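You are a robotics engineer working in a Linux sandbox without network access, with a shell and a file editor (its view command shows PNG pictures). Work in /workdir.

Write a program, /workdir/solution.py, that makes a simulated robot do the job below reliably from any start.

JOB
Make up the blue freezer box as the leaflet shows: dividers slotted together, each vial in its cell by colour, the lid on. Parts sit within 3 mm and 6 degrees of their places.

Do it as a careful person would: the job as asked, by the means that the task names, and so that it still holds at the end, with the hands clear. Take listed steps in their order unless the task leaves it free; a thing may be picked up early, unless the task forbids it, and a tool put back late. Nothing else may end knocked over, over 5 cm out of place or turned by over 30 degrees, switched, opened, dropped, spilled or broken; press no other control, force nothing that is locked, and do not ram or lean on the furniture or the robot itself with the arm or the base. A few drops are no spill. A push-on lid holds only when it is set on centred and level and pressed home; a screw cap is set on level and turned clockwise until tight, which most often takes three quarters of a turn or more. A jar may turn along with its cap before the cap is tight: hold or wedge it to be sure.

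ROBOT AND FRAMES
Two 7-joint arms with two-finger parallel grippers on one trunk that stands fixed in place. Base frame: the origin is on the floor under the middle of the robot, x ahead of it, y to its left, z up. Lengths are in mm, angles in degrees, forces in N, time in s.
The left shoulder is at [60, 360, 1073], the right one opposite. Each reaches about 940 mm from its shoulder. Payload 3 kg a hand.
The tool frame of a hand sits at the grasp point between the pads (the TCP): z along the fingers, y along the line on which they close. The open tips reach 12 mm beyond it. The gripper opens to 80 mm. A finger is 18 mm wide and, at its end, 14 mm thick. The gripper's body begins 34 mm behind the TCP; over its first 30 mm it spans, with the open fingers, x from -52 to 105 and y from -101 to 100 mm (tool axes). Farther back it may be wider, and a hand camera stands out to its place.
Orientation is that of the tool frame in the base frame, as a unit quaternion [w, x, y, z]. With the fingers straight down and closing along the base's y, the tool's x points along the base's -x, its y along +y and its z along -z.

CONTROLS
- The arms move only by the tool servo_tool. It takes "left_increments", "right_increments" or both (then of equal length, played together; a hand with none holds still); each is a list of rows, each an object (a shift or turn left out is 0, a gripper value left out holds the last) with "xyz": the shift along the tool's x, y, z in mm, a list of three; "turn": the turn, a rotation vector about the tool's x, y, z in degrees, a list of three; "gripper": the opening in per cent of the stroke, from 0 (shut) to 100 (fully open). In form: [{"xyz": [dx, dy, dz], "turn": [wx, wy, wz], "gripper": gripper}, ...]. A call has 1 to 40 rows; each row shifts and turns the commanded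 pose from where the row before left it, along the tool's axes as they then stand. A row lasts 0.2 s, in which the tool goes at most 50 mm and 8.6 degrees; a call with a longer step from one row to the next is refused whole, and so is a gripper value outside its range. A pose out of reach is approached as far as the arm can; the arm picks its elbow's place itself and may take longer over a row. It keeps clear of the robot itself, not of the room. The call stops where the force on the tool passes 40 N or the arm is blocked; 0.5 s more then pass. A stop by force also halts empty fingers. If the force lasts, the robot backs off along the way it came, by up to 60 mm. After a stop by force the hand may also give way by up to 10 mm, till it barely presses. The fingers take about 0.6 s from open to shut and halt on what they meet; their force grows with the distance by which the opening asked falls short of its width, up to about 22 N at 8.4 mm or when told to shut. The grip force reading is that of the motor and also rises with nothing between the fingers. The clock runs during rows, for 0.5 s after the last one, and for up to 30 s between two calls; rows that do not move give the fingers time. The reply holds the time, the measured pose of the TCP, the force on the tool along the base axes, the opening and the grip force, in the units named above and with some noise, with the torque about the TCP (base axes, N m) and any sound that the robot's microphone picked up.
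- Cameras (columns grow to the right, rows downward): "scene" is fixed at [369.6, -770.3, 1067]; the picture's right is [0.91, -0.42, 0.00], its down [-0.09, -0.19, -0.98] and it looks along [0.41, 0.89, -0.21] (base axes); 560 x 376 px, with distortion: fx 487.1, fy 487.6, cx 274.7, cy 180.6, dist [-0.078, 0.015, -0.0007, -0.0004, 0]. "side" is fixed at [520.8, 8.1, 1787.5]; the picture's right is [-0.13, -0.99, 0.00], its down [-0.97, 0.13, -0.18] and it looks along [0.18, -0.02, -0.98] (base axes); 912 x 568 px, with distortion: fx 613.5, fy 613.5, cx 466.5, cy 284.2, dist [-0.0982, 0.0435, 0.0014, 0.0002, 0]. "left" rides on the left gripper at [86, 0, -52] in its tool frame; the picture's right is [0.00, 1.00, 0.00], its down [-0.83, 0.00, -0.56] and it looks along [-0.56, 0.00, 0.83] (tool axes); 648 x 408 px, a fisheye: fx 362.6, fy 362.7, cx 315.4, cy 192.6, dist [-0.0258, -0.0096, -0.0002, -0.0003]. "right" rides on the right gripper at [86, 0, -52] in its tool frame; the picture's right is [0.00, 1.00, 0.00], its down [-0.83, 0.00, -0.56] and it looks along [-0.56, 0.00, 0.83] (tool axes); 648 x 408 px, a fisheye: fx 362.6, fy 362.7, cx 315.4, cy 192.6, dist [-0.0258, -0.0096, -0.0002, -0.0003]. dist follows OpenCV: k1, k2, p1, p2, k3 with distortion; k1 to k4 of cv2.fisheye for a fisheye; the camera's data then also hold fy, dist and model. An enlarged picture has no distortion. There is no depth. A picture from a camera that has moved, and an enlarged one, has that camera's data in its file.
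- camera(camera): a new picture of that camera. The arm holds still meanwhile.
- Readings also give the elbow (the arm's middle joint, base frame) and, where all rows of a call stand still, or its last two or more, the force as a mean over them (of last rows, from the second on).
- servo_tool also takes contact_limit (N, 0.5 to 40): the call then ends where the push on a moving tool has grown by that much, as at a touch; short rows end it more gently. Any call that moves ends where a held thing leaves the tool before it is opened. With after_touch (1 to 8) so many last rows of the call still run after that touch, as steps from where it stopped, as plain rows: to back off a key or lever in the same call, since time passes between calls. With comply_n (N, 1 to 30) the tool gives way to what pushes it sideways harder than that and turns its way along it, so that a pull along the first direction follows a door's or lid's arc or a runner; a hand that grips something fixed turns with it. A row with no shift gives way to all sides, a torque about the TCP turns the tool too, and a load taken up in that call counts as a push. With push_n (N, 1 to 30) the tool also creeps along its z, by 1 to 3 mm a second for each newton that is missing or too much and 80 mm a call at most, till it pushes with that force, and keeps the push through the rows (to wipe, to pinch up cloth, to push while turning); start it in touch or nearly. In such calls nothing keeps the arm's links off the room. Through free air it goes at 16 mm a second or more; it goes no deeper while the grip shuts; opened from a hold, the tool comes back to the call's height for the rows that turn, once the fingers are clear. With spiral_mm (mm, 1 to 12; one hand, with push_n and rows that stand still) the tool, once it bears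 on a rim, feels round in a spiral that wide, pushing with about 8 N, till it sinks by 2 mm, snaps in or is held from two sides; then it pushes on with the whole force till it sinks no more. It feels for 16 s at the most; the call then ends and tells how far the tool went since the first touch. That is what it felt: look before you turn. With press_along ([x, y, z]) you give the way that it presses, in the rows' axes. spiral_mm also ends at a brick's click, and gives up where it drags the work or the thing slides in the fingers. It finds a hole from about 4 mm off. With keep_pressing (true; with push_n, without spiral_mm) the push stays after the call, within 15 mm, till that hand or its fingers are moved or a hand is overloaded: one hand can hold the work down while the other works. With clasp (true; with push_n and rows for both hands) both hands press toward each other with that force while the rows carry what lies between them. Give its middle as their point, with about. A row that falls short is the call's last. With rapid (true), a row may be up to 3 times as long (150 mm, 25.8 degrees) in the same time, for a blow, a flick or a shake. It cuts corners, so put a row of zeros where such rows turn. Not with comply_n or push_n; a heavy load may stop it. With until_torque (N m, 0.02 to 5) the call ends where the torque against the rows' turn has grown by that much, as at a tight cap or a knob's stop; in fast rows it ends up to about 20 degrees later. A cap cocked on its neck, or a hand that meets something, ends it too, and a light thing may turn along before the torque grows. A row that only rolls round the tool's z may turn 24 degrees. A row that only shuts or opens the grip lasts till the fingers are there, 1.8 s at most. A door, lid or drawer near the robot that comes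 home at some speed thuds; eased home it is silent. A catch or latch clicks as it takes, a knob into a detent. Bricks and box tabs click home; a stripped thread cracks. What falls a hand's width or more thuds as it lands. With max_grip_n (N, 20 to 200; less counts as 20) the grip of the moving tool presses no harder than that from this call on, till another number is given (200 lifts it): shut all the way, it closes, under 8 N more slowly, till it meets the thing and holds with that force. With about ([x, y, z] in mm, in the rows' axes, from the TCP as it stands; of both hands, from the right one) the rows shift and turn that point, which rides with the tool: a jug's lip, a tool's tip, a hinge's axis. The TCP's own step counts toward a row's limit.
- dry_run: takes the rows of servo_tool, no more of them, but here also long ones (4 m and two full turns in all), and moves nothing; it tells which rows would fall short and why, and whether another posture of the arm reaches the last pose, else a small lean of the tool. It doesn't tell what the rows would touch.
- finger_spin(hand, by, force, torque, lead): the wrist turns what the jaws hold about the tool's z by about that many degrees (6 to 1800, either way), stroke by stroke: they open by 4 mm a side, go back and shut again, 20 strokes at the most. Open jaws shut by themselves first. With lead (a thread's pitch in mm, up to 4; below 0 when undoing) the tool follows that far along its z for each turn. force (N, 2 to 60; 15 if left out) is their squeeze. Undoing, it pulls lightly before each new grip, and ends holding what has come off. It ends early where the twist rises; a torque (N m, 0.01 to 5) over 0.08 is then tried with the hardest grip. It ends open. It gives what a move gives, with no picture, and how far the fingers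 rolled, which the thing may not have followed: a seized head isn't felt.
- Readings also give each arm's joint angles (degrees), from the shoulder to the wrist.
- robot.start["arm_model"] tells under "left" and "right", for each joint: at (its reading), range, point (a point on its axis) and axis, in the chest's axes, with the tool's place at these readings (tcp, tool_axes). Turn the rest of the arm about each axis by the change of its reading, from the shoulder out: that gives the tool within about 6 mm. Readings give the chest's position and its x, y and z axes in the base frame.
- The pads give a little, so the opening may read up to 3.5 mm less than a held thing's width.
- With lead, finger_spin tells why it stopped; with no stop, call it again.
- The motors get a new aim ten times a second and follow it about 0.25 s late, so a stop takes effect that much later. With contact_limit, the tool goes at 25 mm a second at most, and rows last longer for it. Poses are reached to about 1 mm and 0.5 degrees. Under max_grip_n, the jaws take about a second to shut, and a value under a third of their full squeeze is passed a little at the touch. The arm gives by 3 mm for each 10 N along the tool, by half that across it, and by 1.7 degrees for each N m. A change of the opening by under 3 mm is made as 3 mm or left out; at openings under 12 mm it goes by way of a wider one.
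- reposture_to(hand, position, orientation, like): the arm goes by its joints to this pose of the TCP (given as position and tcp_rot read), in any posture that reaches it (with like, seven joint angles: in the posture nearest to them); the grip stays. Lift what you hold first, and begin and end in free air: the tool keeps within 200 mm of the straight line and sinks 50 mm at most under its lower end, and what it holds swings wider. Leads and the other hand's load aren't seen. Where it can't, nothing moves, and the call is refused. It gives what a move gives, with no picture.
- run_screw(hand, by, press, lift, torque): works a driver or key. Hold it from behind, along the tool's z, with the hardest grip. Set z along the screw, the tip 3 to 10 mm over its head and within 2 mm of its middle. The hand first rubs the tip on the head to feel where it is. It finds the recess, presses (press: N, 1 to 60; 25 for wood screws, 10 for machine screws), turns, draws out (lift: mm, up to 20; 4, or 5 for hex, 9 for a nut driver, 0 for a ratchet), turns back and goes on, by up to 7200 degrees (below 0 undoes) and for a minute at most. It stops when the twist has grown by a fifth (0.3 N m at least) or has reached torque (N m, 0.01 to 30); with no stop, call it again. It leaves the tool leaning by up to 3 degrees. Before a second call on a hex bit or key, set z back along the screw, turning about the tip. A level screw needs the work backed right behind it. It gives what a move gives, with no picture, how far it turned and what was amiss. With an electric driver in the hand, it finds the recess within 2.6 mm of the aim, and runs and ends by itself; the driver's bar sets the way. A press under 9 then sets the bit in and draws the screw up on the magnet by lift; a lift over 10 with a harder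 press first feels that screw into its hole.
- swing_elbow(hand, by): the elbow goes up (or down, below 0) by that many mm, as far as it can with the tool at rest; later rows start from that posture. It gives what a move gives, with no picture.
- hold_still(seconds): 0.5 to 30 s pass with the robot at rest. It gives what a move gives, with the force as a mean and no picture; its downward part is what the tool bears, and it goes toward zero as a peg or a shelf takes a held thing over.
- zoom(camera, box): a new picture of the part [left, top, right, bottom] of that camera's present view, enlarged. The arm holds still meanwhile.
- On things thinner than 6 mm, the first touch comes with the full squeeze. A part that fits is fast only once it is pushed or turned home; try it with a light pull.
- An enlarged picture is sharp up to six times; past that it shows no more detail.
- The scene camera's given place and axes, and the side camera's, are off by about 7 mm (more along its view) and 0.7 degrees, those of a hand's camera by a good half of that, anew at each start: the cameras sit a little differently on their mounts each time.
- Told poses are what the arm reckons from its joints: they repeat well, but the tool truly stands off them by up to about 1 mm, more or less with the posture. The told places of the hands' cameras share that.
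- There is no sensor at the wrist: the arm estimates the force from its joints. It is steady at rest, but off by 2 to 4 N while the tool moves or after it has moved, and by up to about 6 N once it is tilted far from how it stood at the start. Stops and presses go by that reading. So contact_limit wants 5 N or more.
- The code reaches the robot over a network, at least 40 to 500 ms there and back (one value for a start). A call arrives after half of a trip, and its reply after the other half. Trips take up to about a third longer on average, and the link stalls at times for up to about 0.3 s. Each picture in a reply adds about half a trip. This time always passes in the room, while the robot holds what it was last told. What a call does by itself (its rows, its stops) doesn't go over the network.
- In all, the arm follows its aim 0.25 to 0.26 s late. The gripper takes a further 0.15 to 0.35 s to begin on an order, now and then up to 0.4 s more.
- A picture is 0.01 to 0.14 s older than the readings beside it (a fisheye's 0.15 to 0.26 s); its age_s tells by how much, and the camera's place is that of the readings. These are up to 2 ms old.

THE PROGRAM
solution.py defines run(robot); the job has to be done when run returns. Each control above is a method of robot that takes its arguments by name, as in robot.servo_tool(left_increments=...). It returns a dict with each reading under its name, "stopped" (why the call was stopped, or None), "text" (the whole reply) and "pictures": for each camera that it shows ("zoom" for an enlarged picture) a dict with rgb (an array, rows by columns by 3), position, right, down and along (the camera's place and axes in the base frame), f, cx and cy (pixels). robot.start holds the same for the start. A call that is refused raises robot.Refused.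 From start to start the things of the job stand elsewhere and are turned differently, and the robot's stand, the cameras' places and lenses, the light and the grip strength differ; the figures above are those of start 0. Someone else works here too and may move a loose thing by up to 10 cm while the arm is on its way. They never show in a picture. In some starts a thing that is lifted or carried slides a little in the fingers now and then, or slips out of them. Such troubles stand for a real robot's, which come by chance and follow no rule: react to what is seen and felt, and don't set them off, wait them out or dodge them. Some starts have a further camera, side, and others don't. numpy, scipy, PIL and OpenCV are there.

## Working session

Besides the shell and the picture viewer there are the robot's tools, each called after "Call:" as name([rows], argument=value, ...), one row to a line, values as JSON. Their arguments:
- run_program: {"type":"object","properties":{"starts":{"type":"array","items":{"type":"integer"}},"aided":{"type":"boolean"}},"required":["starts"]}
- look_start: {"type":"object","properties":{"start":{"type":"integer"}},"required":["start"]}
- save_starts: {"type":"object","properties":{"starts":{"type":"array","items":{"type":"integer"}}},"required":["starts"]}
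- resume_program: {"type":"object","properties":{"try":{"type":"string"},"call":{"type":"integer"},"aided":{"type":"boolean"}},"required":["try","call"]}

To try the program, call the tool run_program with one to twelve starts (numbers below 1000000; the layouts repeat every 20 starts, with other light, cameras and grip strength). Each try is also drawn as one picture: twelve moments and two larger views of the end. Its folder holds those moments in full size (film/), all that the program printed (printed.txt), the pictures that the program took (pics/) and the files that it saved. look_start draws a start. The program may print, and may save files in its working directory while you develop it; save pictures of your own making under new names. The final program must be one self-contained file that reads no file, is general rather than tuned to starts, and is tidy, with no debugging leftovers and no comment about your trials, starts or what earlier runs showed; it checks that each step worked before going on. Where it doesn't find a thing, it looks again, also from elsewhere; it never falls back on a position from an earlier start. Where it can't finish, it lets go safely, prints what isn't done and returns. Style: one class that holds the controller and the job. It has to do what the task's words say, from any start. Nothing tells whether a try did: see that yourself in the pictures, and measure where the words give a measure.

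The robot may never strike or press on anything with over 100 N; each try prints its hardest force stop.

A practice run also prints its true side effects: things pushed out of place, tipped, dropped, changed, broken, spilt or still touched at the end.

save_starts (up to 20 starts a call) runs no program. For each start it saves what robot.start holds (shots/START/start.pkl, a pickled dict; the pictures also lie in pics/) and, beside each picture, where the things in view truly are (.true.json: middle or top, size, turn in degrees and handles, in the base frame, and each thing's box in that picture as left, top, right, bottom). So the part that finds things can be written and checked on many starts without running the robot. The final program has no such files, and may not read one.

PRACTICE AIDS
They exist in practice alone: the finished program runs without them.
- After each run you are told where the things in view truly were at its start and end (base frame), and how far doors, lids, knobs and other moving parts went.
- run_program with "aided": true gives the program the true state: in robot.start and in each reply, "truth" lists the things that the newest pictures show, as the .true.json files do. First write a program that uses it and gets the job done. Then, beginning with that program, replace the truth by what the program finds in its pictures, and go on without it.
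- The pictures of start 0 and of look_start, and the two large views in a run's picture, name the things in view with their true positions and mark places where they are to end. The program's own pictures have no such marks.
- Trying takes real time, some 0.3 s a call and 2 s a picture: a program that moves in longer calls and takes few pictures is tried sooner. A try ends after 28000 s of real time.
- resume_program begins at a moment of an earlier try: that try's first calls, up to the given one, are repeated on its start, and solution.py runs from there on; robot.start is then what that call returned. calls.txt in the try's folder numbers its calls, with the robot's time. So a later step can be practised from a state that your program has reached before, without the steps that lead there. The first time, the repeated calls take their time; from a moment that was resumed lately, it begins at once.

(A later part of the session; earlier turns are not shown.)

```bash
cd /workdir; sed -n 1,440p src/b_job.py
```

```text
# ---------------------------------------------------------------- the job

SEATS = (
    [thing("long divider", frame((0, y, 0))) for y in (PITCH / 2, -PITCH / 2)]
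    + [thing("short divider", frame((x, 0, 0), (0, 0, 90)))
       for x in PITCH * np.array([0.5, -0.5, 1.5, -1.5])]
    + [thing("vial", frame((PITCH * x, PITCH * y, 0)), PATTERN[x, y])
       for x, y in sorted(PATTERN, key=lambda cell: -cell[1])]
    + [thing("lid", frame((0, 0, BOX_SHOULDER)), "blue")])

# For each kind of part: the tool's height over the bench while it is carried, the height over its
# seat at which it is first lined up, the heights at which it enters something narrow, how far it
# may slide the last bit by itself, and how well it must show in a picture.
HANDLING = {
    "long divider": SimpleNamespace(carry=140, hover=54, entries=(30,), drop=18, shows=0.5),
    "short divider": SimpleNamespace(carry=140, hover=64, entries=(40, 30), drop=18, shows=0.5),
    "vial": SimpleNamespace(carry=170, hover=82, entries=(40,), drop=6, shows=0.4),
    "lid": SimpleNamespace(carry=180, hover=66, entries=(14,), drop=0, shows=0.35),
}
TRAVEL_HEIGHT = 190.0
FULL_STRETCH = 714.0
STEPS_PER_SEAT = 16
STANCES = [frame(turn=turn) for turn in Rotation.random(800, 0).as_rotvec(degrees=True)]


class FreezerBoxJob:
    def __init__(self, robot):
        self.robot = robot
        self.readings = robot.start
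        chest = np.eye(4)
        chest[:3, :3] = np.array(robot.start["chest axes"]).T
        chest[:3, 3] = robot.start["chest position"]
        self.arms = {hand: make_arm(robot.start["arm_model"][hand], chest) for hand in HANDS}
        self.lenses = {hand: make_view(robot.start["pictures"][hand]) for hand in HANDS}
        self.mounts = {hand: np.eye(4) for hand in HANDS}
        self.offsets = {hand: np.zeros(3) for hand in HANDS}
        self.aims = {hand: self.tool(hand) for hand in HANDS}
        self.loads = {}
        self.at_rest = True
        self.bench = min(self.tool(hand)[2, 3] for hand in HANDS) - 315
        self.box = None
        self.things = []
        self.last_seen = []

    # ------------------------------------------------------------ what is known

    def tool(self, hand):
        w, x, y, z = self.readings[f"{hand}_tcp_rot"]
        return frame(self.readings[f"{hand}_position"] + self.offsets[hand],
                     Rotation.from_quat([x, y, z, w]).as_rotvec(degrees=True))

    def joints(self, hand):
        return np.array(self.readings[f"{hand}_joint angles"], float)

    def opening(self, hand):
        return float(self.readings[f"{hand}_grip_width"])

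    def shoulder(self, hand):
        return moved(self.arms[hand].chest, self.arms[hand].points[0])

    def heading_to(self, hand, point):
        way = point - self.shoulder(hand)
        return math.degrees(math.atan2(way[1], way[0]))

    def obstacles(self, *apart):
        """The things that stand about, without what the hands carry."""
        return without(self.things, *apart, *(load.part for load in self.loads.values()))

    def of_kind(self, *kinds):
        return [item for item in self.things if item.kind in kinds]

    def sits(self, part, seat):
        off = inv(self.box.pose @ seat.pose) @ part.pose
        return (name_of(part) == name_of(seat) and lean_of(off) < 5.5
                and norm(moved(off, part.shape.middle) - part.shape.middle) < 3
                and (part.kind == "vial" or abs(off[1, 0]) < 0.07))

    def seated(self):
        return [part for part in self.obstacles() if any(self.sits(part, seat) for seat in SEATS)]

    def loose(self, seat):
        return [part for part in self.obstacles(*self.seated()) if name_of(part) == name_of(seat)]

    def open_seats(self):
        return [seat for seat in SEATS
                if self.box is None or not any(self.sits(part, seat) for part in self.obstacles())]

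    def forget(self, part):
        self.things = without(self.things, part)
        self.last_seen = [np.r_[middle_of(part)[:2], self.bench + 25]]

    def shift_box(self, pose):
        for part in self.seated():
            part.pose = level(pose) @ inv(self.box.pose) @ part.pose
        self.box.pose = level(pose)

    # ------------------------------------------------------------ motion

    def command(self, control, **arguments):
        """Makes one call that gives readings, and tells why it stopped, if it did."""
        self.readings = getattr(self.robot, control)(**arguments)
        self.at_rest = control == "hold_still"
        for hand, load in list(self.loads.items()):
            load.part.pose = self.tool(hand) @ inv(load.grasp)
            if self.opening(hand) < load.least:
                del self.loads[hand]
                self.aims[hand] = self.tool(hand)
                if not self.loads:
                    self.forget(load.part)
                    raise RuntimeError(f"the {name_of(load.part)} slipped from the fingers")
        return self.readings["stopped"]

    def miss(self, hand, goal):
        return norm(self.tool(hand)[:3, 3] - goal[:3, 3])

    def follow(self, hand, path, **limits):
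        """Takes the tool through the poses, one in each row, and tells why it stopped short."""
        for first in range(0, len(path), 40):
            poses = [self.aims[hand]] + path[first:first + 40]
            rows = [{"xyz": step[:3, 3].tolist(), "turn": turn_of(step).tolist()}
                    for step in (inv(a) @ b for a, b in zip(poses, poses[1:]))]
            stopped = self.command("servo_tool", **{f"{hand}_increments": rows}, **limits)
            if stopped or self.miss(hand, poses[-1]) > 4:
                self.aims[hand] = self.tool(hand)
                return stopped
            self.aims[hand] = poses[-1]
        return None

    def servo(self, hand, goal, step, **limits):
        """Moves the tool straight toward the goal, in rows of that many mm."""
        way = inv(self.aims[hand]) @ goal
        count = 1 + int(max(norm(way[:3, 3]) / step, norm(turn_of(way)) / 6))
        return self.follow(hand, [self.aims[hand] @ share_of(way, (row + 1) / count)
                                  for row in range(count)], **limits)

    def move(self, hand, goal, step=20.0):
        """Moves the tool straight to the goal through free air."""
        for _ in range(2):
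            if norm(goal - self.aims[hand]) > 0.01 and self.servo(hand, goal, step):
                raise RuntimeError(f"the {hand} hand was stopped on its way")
        if self.miss(hand, goal) > 4:
            raise RuntimeError(f"the {hand} hand fell short")

    def glide(self, hand, goal, joints):
        """Takes the hand gently along the way that evenly turning joints give."""
        arm, start = self.arms[hand], self.joints(hand)
        error = inv(forward(arm, start)[0]) @ self.aims[hand]

        def path(count):
            return [forward(arm, start + share * (joints - start))[0] @ share_of(error, 1 - share)
                    for share in np.linspace(0, 1, count + 1)]

        rough = path(10)
        pace = max(max(norm(step[:3, 3]) / 20, norm(turn_of(step)) / 6)
                   for step in (inv(a) @ b for a, b in zip(rough, rough[1:])))
        if self.follow(hand, path(1 + int(10 * pace))[1:-1] + [goal]):
            raise RuntimeError(f"the {hand} hand was stopped on its way")
        self.move(hand, goal)

    def take_posture(self, hand, goal, joints):
        if hand in self.loads:
            return self.glide(hand, goal, joints)
        x, y, z, w = Rotation.from_matrix(goal[:3, :3]).as_quat().tolist()
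        try:
            stopped = self.command("reposture_to", hand=hand, orientation=[w, x, y, z],
                                   position=(goal[:3, 3] - self.offsets[hand]).tolist(),
                                   like=joints.tolist())
        except self.robot.Refused:
            return self.glide(hand, goal, joints)
        self.aims[hand] = self.tool(hand) if stopped else goal
        if stopped:
            raise RuntimeError(f"the {hand} hand was stopped on its way")

    def set_fingers(self, hand, opening):
        row = {"gripper": float(np.clip(100 * opening / STROKE, 0, 100))}
        self.command("servo_tool", **{f"{hand}_increments": [row, {}]})

    def clear_fingers(self, hand):
        """Opens an empty hand wide, out of its camera's way."""
        if self.opening(hand) < STROKE - 5:
            self.rise(hand)
            self.set_fingers(hand, STROKE)

    def overhead(self, hand, pose):
        load = self.loads.get(hand)
        height = HANDLING[load.part.kind].carry if load else TRAVEL_HEIGHT
        return raised(pose, max(0.0, self.bench + height - pose[2, 3]))

    def rise(self, hand):
        above = self.overhead(hand, self.aims[hand])
        if self.miss(hand, above) > 20:
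            self.move(hand, above, step=20 if hand in self.loads else 35)

    def rest_pose(self, hand):
        x, y, _ = self.shoulder(hand)
        return frame((x + 370, 1.15 * y, self.bench + 330)) @ FINGERS_DOWN

    def balls(self, hand, joints):
        centres, radii = arm_balls(self.arms[hand], joints)
        if hand in self.loads:
            load = self.loads[hand]
            part = forward(self.arms[hand], joints)[0] @ inv(load.grasp)
            centres = np.vstack([centres, moved(part, load.part.shape.corners)])
            radii = np.r_[radii, np.full(8, 5.0)]
        return centres, radii

    def room_on_way(self, hand, postures):
        """The least room to the things and to the other arm while the joints turn evenly."""
        other = self.balls(OTHER[hand], self.joints(OTHER[hand]))
        to_things, to_arm = 20.0, 25.0
        for start, end in zip([self.joints(hand)] + postures, postures):
            for joints in np.linspace(start, end, 4 + int(np.abs(end - start).max() / 6))[1:]:
                balls = self.balls(hand, joints)
                to_arm = min(to_arm, gap_between(balls, other))
                to_things = min(to_things, clearance(balls[0], self.obstacles(), self.bench,
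                                                     balls[1], enough=20))
        return to_things, to_arm

    def swing(self, hand, goal, make_way=True):
        """Takes the hand by its joints to a pose in free air, round what is in the way."""
        here, best = self.aims[hand], None
        for route in ([goal], [raised(here, 50), raised(goal, 50), goal],
                      [raised(here, 110), raised(goal, 110), goal], [self.rest_pose(hand), goal]):
            postures = [inverse(self.arms[hand], pose) for pose in route]
            if all(joints is not None for joints in postures):
                room = self.room_on_way(hand, postures)
                if best is None or room[0] > best.room[0]:
                    best = SimpleNamespace(room=room, legs=list(zip(route, postures)))
                if room[0] >= 20:
                    break
        if best is None or best.room[0] < 5:
            raise RuntimeError(f"the {hand} hand has no free way")
        if best.room[1] < 25 and make_way:
            self.park(OTHER[hand], make_way=False)
        for pose, joints in best.legs:
            self.take_posture(hand, pose, joints)

    def travel(self, hand, goal):
        """Goes up, over and down to the goal."""
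        self.rise(hand)
        self.swing(hand, self.overhead(hand, goal))
        self.move(hand, goal)

    def make_room(self, hand, tools):
        """Parks the other arm if it is in the way of these poses."""
        other = self.balls(OTHER[hand], self.joints(OTHER[hand]))
        postures = [inverse(self.arms[hand], tool) for tool in tools]
        if any(joints is not None and gap_between(self.balls(hand, joints), other) < 20
               for joints in postures):
            self.park(OTHER[hand])

    def park(self, hand, make_way=True):
        if norm(self.aims[hand] - self.rest_pose(hand)) > 5:
            self.rise(hand)
            self.swing(hand, self.rest_pose(hand), make_way)

    # ------------------------------------------------------------ looking

    def look(self, hand, centre=None, radius=None):
        """A picture from the hand's camera: all of it, or enlarged round a point."""
        if not self.at_rest:
            self.command("hold_still", seconds=0.5)
        camera = self.tool(hand) @ CAMERA
        if radius is None:
            picture = self.robot.camera(camera=hand)["pictures"][hand]
        else:
            lens = self.lenses[hand]
            lens.pose = camera @ self.mounts[hand]
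            half = max(40.0, lens.focal[0] * math.atan(radius / norm(centre - camera[:3, 3])))
            half = np.minimum(half, lens.size / 2 - 1)
            middle = project(lens, centre).clip(half, lens.size - 1 - half)
            window = np.r_[middle - half, middle + half].astype(int).tolist()
            picture = self.robot.zoom(camera=hand, box=window)["pictures"]["zoom"]
        view = make_view(picture)
        view.camera, view.told = camera, frame(self.offsets[hand]) @ view.told
        remount(view, self.mounts[hand])
        view.hands = [(self.tool(side), hand_solids(self.opening(side))) for side in HANDS]
        return view

    def look_at_part(self, hand, part):
        return self.look(hand, middle_of(part), 30 + norm(part.shape.corners[0]))

    def free_posture(self, hand, tool):
        """Joint angles for a pose in free air, or None."""
        if stretch(self.arms[hand], tool) > FULL_STRETCH - 8:
            return None
        joints = inverse(self.arms[hand], tool)
        if joints is not None:
            centres, radii = arm_balls(self.arms[hand], joints)
            if clearance(centres, self.obstacles(), self.bench, radii, enough=30) >= 25:
                return joints
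        return None

    def vantages(self, hand, target, distance, slants, turn, count):
        """Poses from which the hand sees the target from sides as different as may be."""
        ahead = self.heading_to(hand, target)
        options = [tool for tool in (aiming(target, distance, ahead + side, slant)
                                     for side in np.linspace(-turn, turn, 9) for slant in slants)
                   if tool[2, 3] > self.bench + TRAVEL_HEIGHT - 20
                   and self.free_posture(hand, tool) is not None]
        chosen = options[:1]
        while len(chosen) < min(count, len(options)):
            chosen.append(max(options, key=lambda tool: min(
                norm(turn_of(inv(tool) @ other)) for other in chosen)))
        return sorted(chosen, key=lambda tool: inverse(self.arms[hand], tool)[6])

    def look_round(self, target, distance=330, radius=None):
        """Pictures of a place from several sides, by the nearer free hand."""
        hand = min(HANDS, key=lambda side: (side in self.loads, norm(target - self.shoulder(side))))
        self.clear_fingers(hand)
        views = []
        for tool in self.vantages(hand, target, distance, (15, 28, 42), 70, 4):
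            self.travel(hand, tool)
            views.append(self.look(hand, target, radius))
        return views

    def overview(self, shift):
        """A wide picture of the bench from each hand, shifted ahead and to the left."""
        target = (self.shoulder("left") + self.shoulder("right")) / 2 + (640, 0, 0)
        target = np.r_[target[:2] + shift, self.bench]
        for hand, side in zip(HANDS, (1, -1)):
            self.clear_fingers(hand)
            self.travel(hand, aiming(target + (0, 90 * side, 0), 540, -20 * side, 38))
        return [self.look(hand) for hand in HANDS]

    # ------------------------------------------------------------ finding things

    def best_fit(self, views, kind, guesses, spread, least, colour=None):
        """The best fit from these guesses, or None if none shows well enough."""
        others = [item for item in self.things if item.kind != kind or kind in PARTS]
        items = [thing(kind, pose, colour) for pose in guesses]
        shares = [fit(views, item, others, spread) for item in items]
        return items[np.argmax(shares)] if items and max(shares) > least else None

    def shows(self, views, part, spread):
        """Fits a part to the views anew, and tells whether it is there."""
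        if part.kind == "vial":
            spread = np.r_[spread[:5], 0.01]
        return (fit(views, part, self.things, spread) > HANDLING[part.kind].shows
                and (part.colour is None or tinted(views, part, without(self.things, part))))

    def covered(self, views, item):
        point, others = middle_of(item)[None], without(self.things, item)
        return sum(inside(view, project(view, point))[0] and not hidden(view, point, others)[0]
                   and norm(point - view.pose[:3, 3]) < 450 for view in views) >= 2

    def is_printed(self, point):
        """Whether a point lies on the leaflet or behind it."""
        places = [moved(inv(leaflet.pose), point) for leaflet in self.of_kind("leaflet")]
        return any(abs(x) < 230 and z < 14 for x, _, z in places)

    def find_box(self, views):
        guesses = [frame(spot.point - (0, 0, 20), (0, 0, long_way(spot) % 180 - 180))
                   for spot in distinct(spots(views, "blue", (5000, 18000), 16))
                   if abs(spot.point[2] - self.bench) < 200 and not self.is_printed(spot.point)]
        return self.best_fit(views, "box", guesses, (20, 20, 20, 0.5, 0.5, 12), 0.3)

    def calibrate(self, hand):
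        """Finds how the camera truly sits on the hand, from pictures of the box."""
        records, box = [], self.box.pose
        for tool in self.vantages(hand, middle_of(self.box), 270, (8, 30, 52), 100, 6):
            self.travel(hand, tool)
            view = self.look(hand, moved(box, self.box.shape.middle), 88)
            seen = thing("box", box)
            spread = (6, 6, 6, 1, 1, 2) if records else (16, 16, 14, 1.5, 1.5, 6)
            if fit([view], seen, [], spread) > 0.45:
                records.append(match(view, seen, [], 2))
                box, self.mounts[hand] = solve_mount(records, box)
        if len(records) < 3:
            raise RuntimeError(f"the {hand} camera does not show the box well")
        return box

    def find_leaflet(self, views):
        standing = frame((*self.box.pose[:2, 3] + (225, 0), self.bench + 134), (0, 0, -90))
        guesses = face_guesses(views, (210, 148.5), whiteness, standing @ frame(turn=(61, 0, 0)),
                               (130, 300, 50), 3)
        return self.best_fit(views, "leaflet", guesses, (15, 8, 15, 3, 3, 2), 0.45)

    def find_board(self, views, kind, near):
        start = frame((*near[:2], self.bench + BOARD_TOP), (0, 0, -90))
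        guesses = face_guesses(views, SHAPES[kind].solids[0, 1, :2], warmth, start,
                               (160, 170, 60), 2)
        return self.best_fit(views, kind, [raised(pose, -BOARD_TOP) for pose in guesses],
                             (12, 12, 1, 0.2, 0.2, 6), 0.3)

    def find_layout(self):
        """Finds the box, the leaflet and the boards, looking from elsewhere while one is missing."""
        for shift in ((0, 30), (100, 30), (0, 180), (0, -150), (-100, 30)):
            views, self.things = self.overview(shift), []
            self.box = self.find_box(views)
            if self.box:
                self.bench = self.box.pose[2, 3] - BOX_FLOOR
                found = [self.box, self.find_leaflet(views)] + [
                    self.find_board(views, kind, self.box.pose[:2, 3] + (-20, 270 * side))
                    for kind, side in (("divider board", 1), ("vial board", -1))]
                if all(found):
                    self.things = found
                    return views
        raise RuntimeError("the box, the leaflet and the two boards are not all to be seen")

    def survey(self):
        """Finds the things, calibrates both cameras on the box and takes stock of the parts."""
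        views, seen = self.find_layout(), []
        for hand in HANDS:
            self.box.pose = self.calibrate(hand)
            seen.append(self.box.pose[:3, 3].copy())
        self.box.pose[:3, 3] = np.mean(seen, 0)
        self.bench = self.box.pose[2, 3] - BOX_FLOOR
        for hand, view, place in zip(HANDS, views, seen):
            shift = frame(self.box.pose[:3, 3] - place)
            self.offsets[hand] += shift[:3, 3]
            self.aims[hand] = shift @ self.aims[hand]
            remount(view, self.mounts[hand])
            view.pose = shift @ view.pose
        fit(views, self.of_kind("leaflet")[0], self.things, (10, 8, 10, 3, 3, 2))
        for board in self.of_kind("divider board", "vial board"):
            board.pose[2, 3] = self.bench
            fit(views, board, self.things, (10, 10, 0.3, 0.1, 0.1, 4))
        for board in self.of_kind("divider board", "vial board"):
            self.take_stock(self.look_round(moved(board.pose, (0, -20, 35))))

    def find_held_dividers(self, views):
        """Finds the dividers that stand in the board's holders."""
        board, = self.of_kind("divider board")
        known = self.of_kind(*DIVIDERS)
        new = [thing(kind, board.pose @ frame((x, y, BOARD_TOP))) for kind, x, y in HOLDERS]
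        new = [item for item in new if self.covered(views, item)
               and all(norm(middle_of(item) - middle_of(other)) > 15 for other in known)]
        self.things += new
        for divider in new:
            if not self.shows(views, divider, (3, 2.5, 0.5, 3, 0.5, 1.5)):
                self.things = without(self.things, divider)

    def find_vials(self, views):
        found = []
        for colour in sorted(set(PATTERN.values())):
            for spot in distinct(spots(views, colour, (90, 520), 4)):
                if (0 < spot.point[2] - self.bench < 115 and not self.is_printed(spot.point) and all(
```

```bash
cd /workdir; sed -n 440,880p src/b_job.py
```

```text
                if (0 < spot.point[2] - self.bench < 115 and not self.is_printed(spot.point) and all(
                        norm(spot.point - middle_of(vial)) > 12 for vial in self.of_kind("vial"))):
                    found.append(thing("vial", frame(spot.point - SHAPES["vial"].middle), colour))
        self.things += found
        for vial in sorted(found, key=lambda item: -item.pose[2, 3]):
            cap, best = middle_of(vial), None
            self.things = without(self.things, vial)
            if cap[2] - self.bench > 45:
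                best = self.best_fit(views, "vial", [vial.pose], (3, 3, 3, 4, 4, 0.01), 0.55,
                                     vial.colour)
            lying = [frame(cap, (0, 0, heading)) @ frame(turn=(0, 90, 0)) @ frame(-vial.shape.middle)
                     for heading in range(0, 360, 30)]
            best = best or self.best_fit(views, "vial", lying + [vial.pose], (3, 3, 3, 18, 18, 0.01),
                                         HANDLING["vial"].shows, vial.colour)
            self.things += [best] if best else []

    def find_lid(self, views):
        guesses = [frame(spot.point - SHAPES["lid"].middle, (0, 0, long_way(spot)))
                   for spot in distinct(spots(views, "blue", (330, 1200), 5))
                   if 45 < spot.point[2] - self.bench < 150 and not self.is_printed(spot.point)]
        lid = self.best_fit(views, "lid", guesses, (4, 4, 4, 1, 1, 10), 0.4, "blue")
        self.things += [lid] if lid else []

    def take_stock(self, views):
        """Brings what is known of the things up to date with these views."""
        for board in self.of_kind("divider board", "vial board"):
            before = board.pose
            if (self.covered(views, board)
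                    and fit(views, board, self.things, (4, 4, 0.3, 0.1, 0.1, 2)) < 0.3):
                found = self.find_board(views, board.kind, before[:2, 3])
                board.pose = found.pose if found else before
        for part in self.obstacles(*self.seated()):
            if (part.kind in PARTS and self.covered(views, part)
                    and not self.shows(views, part, (2, 2, 2, 2, 2, 2))):
                self.things = without(self.things, part)
        if len(self.of_kind(*DIVIDERS)) < len(HOLDERS):
            self.find_held_dividers(views)
        self.find_vials(views)
        if not self.of_kind("lid"):
            self.find_lid(views)

    def search(self, seat):
        """Looks round for a part: first where one went missing, then all over the bench."""
        places = self.last_seen + [middle_of(item) for item in self.of_kind(
            "divider board" if seat.kind in DIVIDERS else "vial board", "box")]
        places += [np.r_[self.box.pose[:2, 3] + (x, y), self.bench + 25]
                   for x in (-140, 60) for y in (0, -260, 260, -520, 520)]
        for place in places:
            self.take_stock(self.look_round(place))
            if self.loose(seat) or self.open_seats()[0] is not seat:
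                return
        raise LookupError(f"no {name_of(seat)} is to be seen")

    def look_at_box(self, height):
        """A close picture from each hand, shifted so that both show the box in the same place."""
        centre = moved(self.box.pose, (0, 0, height))
        views = [self.look(hand, centre, 88) for hand in HANDS]
        others, seen = without(self.things, self.box), thing("box", self.box.pose)
        if fit(views, seen, others, (4, 4, 0.3, 0.05, 0.05, 2.5)) < 0.35:
            raise RuntimeError("the box is not where it was")
        self.shift_box(seen.pose)
        others = without(self.things, self.box)
        for view in views:
            seen = thing("box", self.box.pose)
            if fit([view], seen, others, (1.2, 1.2, 1.2, 0.12, 0.12, 0.25)) > 0.35:
                view.pose = self.box.pose @ inv(seen.pose) @ view.pose
        return views

    # ------------------------------------------------------------ planning

    def lifted(self, tool):
        return raised(tool, max(0.0, self.bench + TRAVEL_HEIGHT - tool[2, 3]))

    def strain(self, hand, tool):
        """A cost for stretching the arm and for turning the camera away from the shoulder."""
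        reach = max(stretch(self.arms[hand], pose) for pose in (tool, self.lifted(tool)))
        turn = yaw_of(tool @ spin(90)) - 90 - self.heading_to(hand, tool[:3, 3])
        return (np.inf if reach > FULL_STRETCH else 0.1 * max(0.0, reach - 680)
                + abs((turn + 180) % 360 - 180) / 200)

    def can_work_at(self, hand, part, tool, width):
        """Whether the hand and the arm get down to this pose from above."""
        if any(self.gap_over(part, raised(tool, lift), width, 0)[1] < 1 for lift in (12, 30, 60, 120)):
            return False
        postures = [inverse(self.arms[hand], pose) for pose in (tool, self.lifted(tool))]
        if any(joints is None for joints in postures) or abs(postures[0] - postures[1])[6] > 90:
            return False
        return all(clearance(links_of(arm_balls(self.arms[hand], joints))[0], self.obstacles(part),
                             self.bench, LINK_RADIUS) > 5 for joints in postures)

    def gap_over(self, part, tool, width, drop):
        """How far over this pose the hand has to stay, the drop at most, and its room there."""
        points, obstacles = hand_points(width, width + PLAY), self.obstacles(part)
        for gap in np.arange(0, drop + 1, 1.5):
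            room = clearance(moved(raised(tool, gap), points), obstacles, self.bench, enough=6)
            if room >= 1.5 or room < gap - drop:
                break
        return gap, room

    def best_pose(self, hand, part, places, grasp, width, drop=0, limit=np.inf):
        """The cheapest pose of the tool that holds the part at one of these places.

        With it comes the gap by which the hand has to stay above it, the drop at most.
        """
        best = None
        tools = [place @ twin @ grasp for place in places for twin in twins_of(part.kind)]
        for strain, tool in sorted(((self.strain(hand, tool), tool) for tool in tools),
                                   key=lambda pair: pair[0]):
            if strain >= limit:
                break
            gap, room = self.gap_over(part, tool, width, drop)
            cost = strain + 0.1 * gap + 0.4 * (6 - room)
            if room >= 1.5 and cost < limit and self.can_work_at(hand, part, raised(tool, gap), width):
                best, limit = SimpleNamespace(tool=tool, gap=gap, cost=cost), cost
        return best

    def plan_pick(self, hand, part, start, grasp, limit=np.inf):
        if part.kind == "vial":
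            start = along(start[:3, 2], start[:3, 3])
        pick = self.best_pose(hand, part, [start], grasp.pose @ frame((0, 0, -3 * grasp.pinch)),
                              grasp.width, 0, limit - grasp.cost)
        return pick and SimpleNamespace(
            part=part, hand=hand, grasp=grasp, cost=grasp.cost + pick.cost,
            tool=pick.tool @ frame((0, 0, 3 * grasp.pinch)))

    def plan_move(self, part, start, goals, drop, limit=np.inf):
        """The cheapest hand and grasp that take the part from the start to one of the goals."""
        best = None
        for grasp, hand in itertools.product(GRASPS[part.kind], HANDS):
            plan = self.plan_pick(hand, part, start, grasp, limit)
            put = plan and self.best_pose(hand, part, goals, grasp.pose, grasp.width, drop,
                                          limit - plan.cost)
            if put:
                best, limit = plan, plan.cost + put.cost
                best.cost, best.put = limit, put
        return best

    def stopovers(self, part, goal):
        """Free places in front of the box from which the part can be taken to the goal."""
        stances = [np.eye(4)]
        if part.kind == "vial":
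            stances += [frame((0, 0, VIAL_RADIUS + 0.3), (0, 0, heading)) @ frame(turn=(0, 90, 0))
                        @ frame((0, 0, -VIAL_HEIGHT / 2)) for heading in (180, 135, 225, 90, 270)]
        else:
            stances = [spin(90)]
        points, found = surface_points(part.shape.solids, 8), []
        for stance in stances:
            places = [frame((*self.box.pose[:2, 3] + (-112, y), self.bench)) @ stance
                      for y in (0, -50, 50, -100, 100, -150, 150)]
            found += itertools.islice(
                (place for place in places
                 if clearance(moved(place, points), self.obstacles(part), -np.inf) >= 12
                 and self.plan_move(part, place, [goal], HANDLING[part.kind].drop)), 2)
        return found

    def plan_meeting(self, giver, part, held, width, goal):
        """How the other hand can take a held divider over: its grasp and both tools' poses."""
        taker, options = OTHER[giver], []
        for grasp in GRASPS[part.kind]:
            if grasp.cost < 5:
                put = self.best_pose(taker, part, [goal], grasp.pose, grasp.width,
                                     HANDLING[part.kind].drop)
                points = hand_points(grasp.width + PLAY)
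                for pose in (twin @ grasp.pose for twin in twins_of(part.kind)):
                    way = [inv(held) @ pose @ frame((0, 0, -back)) for back in (0, 25, 60)]
                    room = min(outside(moved(step, points), hand_solids(width + PLAY)).min()
                               for step in way)
                    if room > 7:
                        options.append((grasp.cost + (put.cost if put else 20), pose, grasp))
        centre = (self.shoulder("left") + self.shoulder("right")) / 2 + (440, 0, 0)
        centre[2] = self.bench + 250
        for _, pose, grasp in sorted(options, key=lambda option: option[0])[:8]:
            holds = {giver: held, taker: pose}
            for stance in sorted(STANCES, key=lambda turn: -min(
                    (turn @ holds[hand])[:3, 2] @ (0.3, -side, -1)
                    for hand, side in zip(HANDS, (1, -1))))[:12]:
                tools = {hand: frame(centre) @ stance @ holds[hand] for hand in HANDS}
                if self.can_meet(tools, taker):
                    return SimpleNamespace(tools=tools, pose=pose, grasp=grasp)
        return None

    def can_meet(self, tools, taker):
        postures = {hand: self.free_posture(hand, tools[hand]) for hand in HANDS}
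        waiting = self.free_posture(taker, tools[taker] @ frame((0, 0, -150)))
        if waiting is None or any(joints is None for joints in postures.values()):
            return False
        balls = [arm_balls(self.arms[hand], postures[hand]) for hand in HANDS]
        return abs(waiting - postures[taker]).max() < 60 and all(
            gap_between(links_of(one), other) > 15 for one, other in zip(balls, balls[::-1]))

    def plan_fetch(self, parts, goal):
        """How to pick one of the parts: for its seat, else for a stopover or the other hand."""
        best = None
        for part in parts:
            best = self.plan_move(part, part.pose, [goal], HANDLING[part.kind].drop,
                                  best.cost if best else np.inf) or best
        for part in parts:
            if best is None and part.kind not in DIVIDERS:
                best = self.plan_move(part, part.pose, self.stopovers(part, goal), 0)
            elif best is None:
                picks = filter(None, (self.plan_pick(hand, part, part.pose, grasp) for grasp, hand
                                      in itertools.product(GRASPS[part.kind], HANDS)))
                best = next((plan for plan in sorted(picks, key=lambda plan: plan.cost)[:12]
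                             if self.plan_meeting(plan.hand, part, plan.grasp.pose,
                                                  plan.grasp.width, goal)), None)
        return best

    # ------------------------------------------------------------ handling parts

    def grip(self, hand, part, pose, grasp, back):
        """Brings the open fingers round the part from that direction, and shuts them on it."""
        tool = part.pose @ pose
        self.move(hand, frame(20 * back) @ tool)
        self.servo(hand, frame(-3 * grasp.pinch * back) @ tool, step=2.5,
                   contact_limit=6 if grasp.pinch else 10)
        if (self.tool(hand) - tool)[:3, 3] @ back < 3:
            asked = grasp.width - 5 if grasp.pinch else 0
            self.set_fingers(hand, asked)
            if max(asked + 1, grasp.width - 4.5) < self.opening(hand) < grasp.width + 2.5:
                self.loads[hand] = SimpleNamespace(
                    part=part, grasp=inv(part.pose) @ self.tool(hand) if grasp.pinch else pose,
                    width=grasp.width, origin=part.pose, least=(asked + self.opening(hand)) / 2)
                return True
            self.set_fingers(hand, grasp.width + PLAY)
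        self.move(hand, frame(50 * back) @ self.aims[hand], step=10)
        return False

    def pick(self, plan):
        """Looks at the part once more from just above it, grips it and lifts it."""
        hand, part, grasp = plan.hand, plan.part, plan.grasp
        part.pose = plan.tool @ inv(grasp.pose)
        above = raised(plan.tool, max(45.0, self.bench + 120 - plan.tool[2, 3]))
        self.make_room(hand, [plan.tool, above])
        self.rise(hand)
        self.set_fingers(hand, grasp.width + PLAY)
        self.travel(hand, above)
        up, closing = np.abs(part.pose[2, :3]), plan.tool[:3, 1]
        back = (0, 0, 1) - closing[2] * closing
        back /= norm(back)
        if not self.shows([self.look_at_part(hand, part)], part, np.r_[3 - 2.5 * up, 1 + 2 * up]):
            self.forget(part)
            raise RuntimeError(f"the {name_of(part)} is not where it was")
        if not self.grip(hand, part, grasp.pose, grasp, back):
            self.forget(part)
            raise RuntimeError(f"the fingers did not get hold of the {name_of(part)}")
        self.move(hand, frame(30 * back) @ self.aims[hand], step=6)

    def release(self, hand):
        self.set_fingers(hand, self.loads.pop(hand).width + PLAY + 0.5)

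    def measure_load(self, hand, views, slack):
        """Finds how the part hangs in the fingers: the pads leave it free only in their plane."""
        load = self.loads[hand]
        across = np.abs(load.grasp[:3, 1])
        for free in (slack, 25):
            load.part.pose = self.tool(hand) @ inv(load.grasp)
            spread = np.r_[free - (free - 2.5) * across, 1.5 + free * across]
            if load.part.kind == "vial":
                spread[5] = 0.01
            if fit(views, load.part, self.things, spread) > HANDLING[load.part.kind].shows:
                load.grasp = inv(load.part.pose) @ self.tool(hand)
                return
        raise RuntimeError(f"the {name_of(load.part)} does not show in the fingers")

    def hand_over(self, giver, goal):
        """Passes the divider to the other hand, which takes it by its upper edge."""
        taker, load = OTHER[giver], self.loads[giver]
        meeting = self.plan_meeting(giver, load.part, load.grasp, load.width, goal)
        if meeting is None:
            raise LookupError(f"no way to bring the {name_of(load.part)} to its seat")
        self.park(taker)
        self.set_fingers(taker, meeting.grasp.width + PLAY)
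        self.travel(giver, meeting.tools[giver])
        self.swing(taker, meeting.tools[taker] @ frame((0, 0, -150)), make_way=False)
        for away, slack in ((90, 8), (55, 4)):
            self.move(taker, load.part.pose @ meeting.pose @ frame((0, 0, -away)))
            self.measure_load(giver, [self.look_at_part(hand, load.part) for hand in HANDS], slack)
        taken = self.grip(taker, load.part, meeting.pose, meeting.grasp, -self.aims[taker][:3, 2])
        if taken and giver in self.loads:
            self.release(giver)
        free = giver if taken else taker
        self.move(free, self.aims[free] @ frame((0, 0, -30)), step=8)
        self.move(free, self.aims[free] @ frame((0, 0, -70)))
        self.park(free, make_way=False)

    def set_down(self, hand, places):
        """Puts the held part down at one of these places."""
        load = self.loads[hand]
        put = self.best_pose(hand, load.part, places, load.grasp, load.width, 4.5)
        if put is None:
            raise LookupError(f"no place to put the {name_of(load.part)} down")
        self.make_room(hand, [put.tool])
        self.travel(hand, raised(put.tool, 45))
        self.servo(hand, raised(put.tool, put.gap - 1), step=3, contact_limit=7)
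        self.release(hand)
        load.part.pose = put.tool @ inv(load.grasp)
        self.move(hand, raised(self.aims[hand], 40), step=8)

    def watch_from(self, hand, target, working):
        """Brings the free hand to where it sees the other one's work across its fingers."""
        side = 1 if hand == "right" else -1
        closing = yaw_of(working[0] @ spin(90))
        postures = [inverse(self.arms[OTHER[hand]], tool) for tool in working]
        busy = [self.balls(OTHER[hand], joints) for joints in postures if joints is not None]
        for distance, slant, heading in sorted(
                itertools.product((330, 390), (63, 52), (50, 35, 65, 20, 80, 5, -10, 95)),
                key=lambda option: abs(math.cos(math.radians(side * option[2] - closing))) < 0.5):
            tool = aiming(target, distance, side * heading, slant)
            joints = self.free_posture(hand, tool)
            if joints is not None and all(gap_between(self.balls(hand, joints), other) > 35
                                          for other in busy):
                if self.miss(hand, tool) > 12:
                    self.clear_fingers(hand)
                    self.travel(hand, tool)
                return
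        raise RuntimeError(f"the {hand} hand finds no place to watch from")

    def lower(self, hand, tool, entries, gap, limit):
        """Lowers the tool to its pose, taking out what the arm strays to the side at each entry.

        It tells how far above its goal the tool has stopped.
        """
        bias = np.zeros(3)
        heights = [entry + over for entry in entries for over in (6, 3.5, 1)] + [gap + 4, gap]
        for height in heights:
            if self.servo(hand, frame(bias) @ raised(tool, height), step=2.5, contact_limit=limit):
                break
            bias[:2] += 0.6 * (tool - self.tool(hand))[:2, 3]
        return (self.tool(hand) - tool)[2, 3] - gap

    def line_up(self, hand, seat, height, slack):
        """Holds the part that high over its seat, as both cameras see it."""
        load = self.loads[hand]
        for _ in range(3):
            self.move(hand, raised(self.box.pose @ seat, height) @ load.grasp, step=12)
            self.measure_load(hand, self.look_at_box(35 + height / 2), slack)
            off = inv(raised(self.box.pose @ seat, height)) @ load.part.pose
            if norm(off[:3, 3]) < 3 and norm(turn_of(off)) < 2.5:
                break

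    def placing(self, hand, goal):
        load = self.loads[hand]
        return self.best_pose(hand, load.part, [goal], load.grasp, load.width,
                              HANDLING[load.part.kind].drop)

    def set_in(self, hand, put):
        """Lines the part up over its seat by sight, lowers it in, lets go and looks at it."""
        load = self.loads[hand]
        part, handling = load.part, HANDLING[load.part.kind]
        seat = inv(self.box.pose) @ put.tool @ inv(load.grasp)
        self.make_room(hand, [put.tool])
        self.travel(hand, raised(put.tool, handling.hover))
        self.watch_from(OTHER[hand], moved(self.box.pose, (0, 0, 50)),
                        [put.tool, self.lifted(put.tool)])
        self.line_up(hand, seat, handling.hover, 8)
        for limit in (10, 10, 13, 16):
            self.line_up(hand, seat, handling.entries[0] + 9, 6)
            tool = self.box.pose @ seat @ load.grasp
            gap, room = self.gap_over(part, tool, load.width, handling.drop)
            if room < -1:
                raise RuntimeError(f"the {name_of(part)} has slid too far in the fingers")
            left = self.lower(hand, tool, handling.entries, gap, limit)
            if left < 2.5:
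                break
            self.move(hand, raised(self.aims[hand], handling.entries[0] + 9 - gap - left), step=6)
        else:
            raise RuntimeError(f"the {name_of(part)} sticks above its seat")
        if part.kind == "lid":
            self.command("servo_tool", **{f"{hand}_increments": [{}] * 12}, push_n=25,
                         press_along=(-self.tool(hand)[2, :3]).tolist())
            self.aims[hand] = self.tool(hand)
        self.release(hand)
        part.pose = self.box.pose @ seat
        self.move(hand, raised(self.aims[hand], handling.hover - gap), step=12)
        self.check_seat(part)

    def check_seat(self, part):
        """Finds where the part has come to rest, and sees that the vials are all still in."""
        views = self.look_at_box(45)
        if not self.shows(views, part, (2, 2, 8, 3, 4, 2)):
            self.forget(part)
        for vial in self.seated():
            if (vial.kind == "vial" and part.kind == "vial"
                    and not any(tinted([view], vial, without(self.things, vial)) for view in views)):
                self.forget(vial)

    # ------------------------------------------------------------ the whole job

    def advance(self, seat):
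        """Takes the next step toward filling the seat."""
        goal = self.box.pose @ seat.pose
        for hand, load in self.loads.items():
            put = self.placing(hand, goal)
            if put:
                return self.set_in(hand, put)
            if load.part.kind in DIVIDERS:
                return self.hand_over(hand, goal)
            return self.set_down(hand, self.stopovers(load.part, goal))
        if not self.loose(seat):
            return self.search(seat)
        plan = self.plan_fetch(self.loose(seat), goal)
        if plan is None:
            raise LookupError(f"no way to bring a {name_of(seat)} to its seat")
        return self.pick(plan)

    def assemble(self):
        steps = collections.Counter()
        while seats := self.open_seats():
            steps[id(seats[0])] += 1
            if steps[id(seats[0])] > STEPS_PER_SEAT:
                raise LookupError(f"the {name_of(seats[0])} would not go in")
            try:
                self.advance(seats[0])
            except (RuntimeError, self.robot.Refused) as trouble:
                print(f"Trying again: {trouble}.")

    def withdraw(self, hand):
        """Puts back what the hand still holds, and takes it clear of the work."""
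        if hand in self.loads:
            self.set_down(hand, [self.loads[hand].origin])
        self.park(hand)

    def run(self):
        for step in (lambda: (self.survey(), self.assemble()),
                     *(functools.partial(self.withdraw, hand) for hand in HANDS)):
            try:
                step()
            except (RuntimeError, LookupError, self.robot.Refused) as trouble:
                print(f"Giving up: {trouble}.")
        left = [name_of(seat) for seat in self.open_seats()]
        print(f"Not in place: {', '.join(left)}." if left else "The freezer box is made up.")


def run(robot):
    FreezerBoxJob(robot).run()
```

```bash
cd /workdir; cat dev/plan_all.py; cat dev/replay.py; cat dev/dv.py; ls runs | tail -30
```

```text
"""offline planner check on truth"""
import sys,io,contextlib
from replay import module
from dv import *
G=module(); globals().update({k:G[k] for k in ('thing','SEATS','FreezerBoxJob','HANDLING','GRASPS')})
BOX={0:(768,0),1:(618,50),16:(618,50),2:(718,100),17:(718,100),19:(718,100),3:(818,-50),4:(668,100),5:(668,100),6:(668,0),13:(668,0),7:(768,-50),8:(768,-50),9:(718,-50),10:(818,150),11:(768,100),12:(768,150),14:(718,0),15:(668,50),18:(818,50)}
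def world(s,heading=180):
    st=pickle.load(open(f'/workdir/shots/{s}/start.pkl','rb'))
    job=FreezerBoxJob(SimpleNamespace(start=st)); job.bench=740
    job.box=thing('box',frame((*BOX[s],762),(0,0,-90)))
    job.things=[job.box,thing('leaflet',frame((BOX[s][0]+235,BOX[s][1],875),(0,0,-90))@frame(turn=(61,0,0)))]
    T=truth(s)
    for t in T:
        n,c,y=t['name'],t['centre'],t['yaw']
        if n.endswith('board'): job.things.append(thing(n,frame((*c[:2],740),(0,0,y))))
        elif n.endswith('divider'): job.things.append(thing(n,frame((*c[:2],750),(0,0,y))))
        elif n=='box lid': job.things.append(thing('lid',frame((*c[:2],750),(0,0,y)),'blue'))
        elif n.endswith('vial'):
            job.things.append(thing('vial',frame(c,(0,0,heading))@frame(turn=(0,t['tilt'],0))@frame((0,0,-31)),n.split()[0]))
    return job
def desc(p): return f"{p.hand[0]}{lean_of(p.tool@FINGERS_DOWN):.0f}"+(f"/{lean_of(p.put.tool@FINGERS_DOWN):.0f}g{p.put.gap:.0f}" if hasattr(p,'put') else '')+f"c{p.cost:.1f}"
if __name__=='__main__':
  for s in map(int,sys.argv[1:]):
    job=world(s); out=[]; t0=time.time()
    # lying vials: pick the heading that is free of the boards
    for v in job.of_kind('vial'):
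        if lean_of(v.pose)>45:
            c=moved(v.pose,(0,0,31)); l=lean_of(v.pose)
            opts=[frame(c,(0,0,h))@frame(turn=(0,l,0))@frame((0,0,-31)) for h in range(0,360,15)]
            ok=[p for p in opts if clearance(moved(p,[(0,0,z) for z in range(0,63,6)]),job.obstacles(v),-1e9,8)>-1] or opts
            v.pose=ok[np.random.default_rng(s).integers(len(ok))]; out.append(f'[{v.colour} lies {np.degrees(np.arctan2(v.pose[1,2],v.pose[0,2])):.0f}]')
    for seat in SEATS:
        goal=job.box.pose@seat.pose; parts=job.loose(seat)
        if not parts: out.append('-'); job.things.append(thing(seat.kind,goal,seat.colour)); continue
        t=time.time(); p=job.plan_fetch(parts,goal)
        if p is None: out.append(seat.kind[:2]+':NONE'); parts[0].pose=goal; continue
        direct=hasattr(p,'put') and norm((p.put.tool@inv(p.grasp.pose)-goal)[:3,3])<1
        out.append(seat.kind[:2]+':'+('' if direct else 'RELAY ')+desc(p)+(f'({time.time()-t:.0f}s)' if time.time()-t>4 else '')); p.part.pose=goal
    print(s,BOX[s],' '.join(out),f'{time.time()-t0:.0f}s',flush=True)
"""python3 dev/replay.py RUN [first last [filter]] : replays a run's record through src/, drawing fits between those calls"""
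import sys,pickle,glob,os,numpy as np,cv2
sys.path.insert(0,'/workdir/dev')
def load(run):
    out=[]
    with open(run+'/record.pkl','rb') as f:
        while True:
            try: out.append(pickle.load(f))
            except Exception: break
    return out
class Done(BaseException): pass
class Replay:
    replay=True
    class Refused(Exception): pass
    def __init__(s,run,last=10**9):
        s.rec=load(run); s.start=s.rec[0][2]; s.i=0; s.last=last; s.n=0
        for p in s.start['pictures'].values(): p['rgb']=cv2.imdecode(p['rgb'],1)
        s.pics=[f for f in sorted(glob.glob(run+'/pics/*.png'),key=lambda f:int(os.path.basename(f).split('_')[0])) if not os.path.basename(f).startswith('000')]
    def __getattr__(s,name):
        def call(**a):
            s.i+=1
            if s.i>=len(s.rec) or s.n>=s.last: raise Done()
            n,b,r=s.rec[s.i]
            if n=='refused': raise s.Refused(r['text'])
            if n!=name: print('DIVERGED at',s.i,name,'recorded',n); raise Done()
            s.n+=1
            for p in r['pictures'].values(): p['rgb']=cv2.imread(s.pics.pop(0))[...,::-1].copy()
            return r
        return call
def module(src=None):
    G={'__name__':'sol'}
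    text=open(src).read() if src else ''.join(open('/workdir/src/'+f).read() for f in ('a_core.py','b_job.py','z_dev.py'))
    exec(compile(text,'/workdir/solution.py','exec'),G); return G
def overlay(G,view,it,things,z=2,crop=True,text=''):
    im=(255*(view.rgb/255.)**0.7).astype(np.uint8)[...,::-1].copy()
    m=G['match'](view,it,[o for o in things if o is not it],2)
    P=G['project'](view,G['moved'](it.pose,it.shape.corners))
    lo=np.maximum(P.min(0)-30,0).astype(int); hi=np.minimum(P.max(0)+30,view.size).astype(int)
    if not crop or (hi-lo).min()<20: lo=np.zeros(2,int); hi=view.size
    z=480/(hi-lo).max()
    im=cv2.resize(im[lo[1]:hi[1],lo[0]:hi[0]],None,fx=z,fy=z,interpolation=cv2.INTER_CUBIC)
    if m is not None:
        e=G['moved'](it.pose,m.edges); a=(G['project'](view,e[:,0]*.75+e[:,1]*.25)-lo+.5)*z-.5; b=(G['project'](view,e[:,0]*.25+e[:,1]*.75)-lo+.5)*z-.5
        for i in range(len(a)):
            ok=m.strength[i]>0.3 and abs(m.offset[i])<1
            cv2.line(im,tuple((a[i]*16).astype(int)),tuple((b[i]*16).astype(int)),(0,255,0) if ok else (255,0,255),1,cv2.LINE_AA,4)
    cv2.putText(im,text,(3,14),0,.45,(0,255,255),1,cv2.LINE_AA)
    return im
if __name__=='__main__':
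    from mont import mont
    import re,io,contextlib
    run=glob.glob('/workdir/runs/'+sys.argv[1]+'*')[0]
    first,last=(int(sys.argv[2]),int(sys.argv[3])) if len(sys.argv)>3 else (0,10**9)
    pat=sys.argv[4] if len(sys.argv)>4 else '.'
    G=module(run+'/solution.py' if os.environ.get('OLD') else None); ims=[]
    def hook(views,item,things,q,caller):
        n=G['_LOG'].calls
        if first<=n<=last and re.search(pat,caller+' '+item.kind) and len(ims)<36:
            for v in views: ims.append(overlay(G,v,item,things,crop=not os.environ.get('FULL'),text=f'{n} {caller} {item.kind} {q:.2f}'))
    G['_LOG'].hook=hook
    buf=io.StringIO()
    try:
        with contextlib.redirect_stdout(buf): G['run'](Replay(run,last))
    except Done: pass
    on=first==0
    for l in buf.getvalue().split('\n'):
        m=re.match(r'\s+\[(\d+)\]',l)
        if m: on=int(m.group(1))>=first
        if on and not os.environ.get('QUIET') or 'DIVERGED' in l: print(l)
    if ims:
        c=int(os.environ.get('COLS',4)); mont(ims[:c*8],c,'/tmp/m.png')
import sys,json,glob,pickle,time,os
sys.path.insert(0,'/workdir/dev');sys.path.insert(0,'/workdir/src')
from a_core import *
from mont import mont
np.set_printoptions(precision=2,suppress=True,linewidth=170)
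def truth(s):
    T={}
    for f in glob.glob(f'/workdir/shots/{s%20}/pics/*.true.json'):
        for t in json.load(open(f))['things']: T[(t['name'],tuple(t['centre']))]=t
    return list(T.values())
def overlay(view,items,things=(),z=1,crop=False):
    im=(255*(view.rgb/255.)**0.65).astype(np.uint8)[...,::-1].copy()
    im=cv2.resize(im,None,fx=z,fy=z,interpolation=cv2.INTER_CUBIC); allp=[]
    for it in items:
        m=match(view,it,[o for o in things if o is not it],2)
        if m is None: continue
        e=moved(it.pose,m.edges); a=(project(view,e[:,0]*.8+e[:,1]*.2)+.5)*z-.5; b=(project(view,e[:,0]*.2+e[:,1]*.8)+.5)*z-.5
        allp.append(a)
        for i in range(len(a)):
            ok=m.strength[i]>0.3 and abs(m.offset[i])<1
            cv2.line(im,tuple((a[i]*16).astype(int)),tuple((b[i]*16).astype(int)),(0,255,0) if ok else (255,0,255),1,cv2.LINE_AA,4)
    if crop and allp:
        p=np.vstack(allp); lo=np.maximum(p.min(0)-25,0).astype(int); hi=(p.max(0)+25).astype(int); im=im[lo[1]:hi[1],lo[0]:hi[0]]
    return im
002_start0
003_start16
004_start16
005_start16
006_start16
007_start1
008_start1
009_start1
010_start1
011_start1
012_start0
012_start11
012_start13
012_start14
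012_start15
012_start17
012_start19
012_start2
012_start4
012_start5
012_start6
012_start9
013_start0
```

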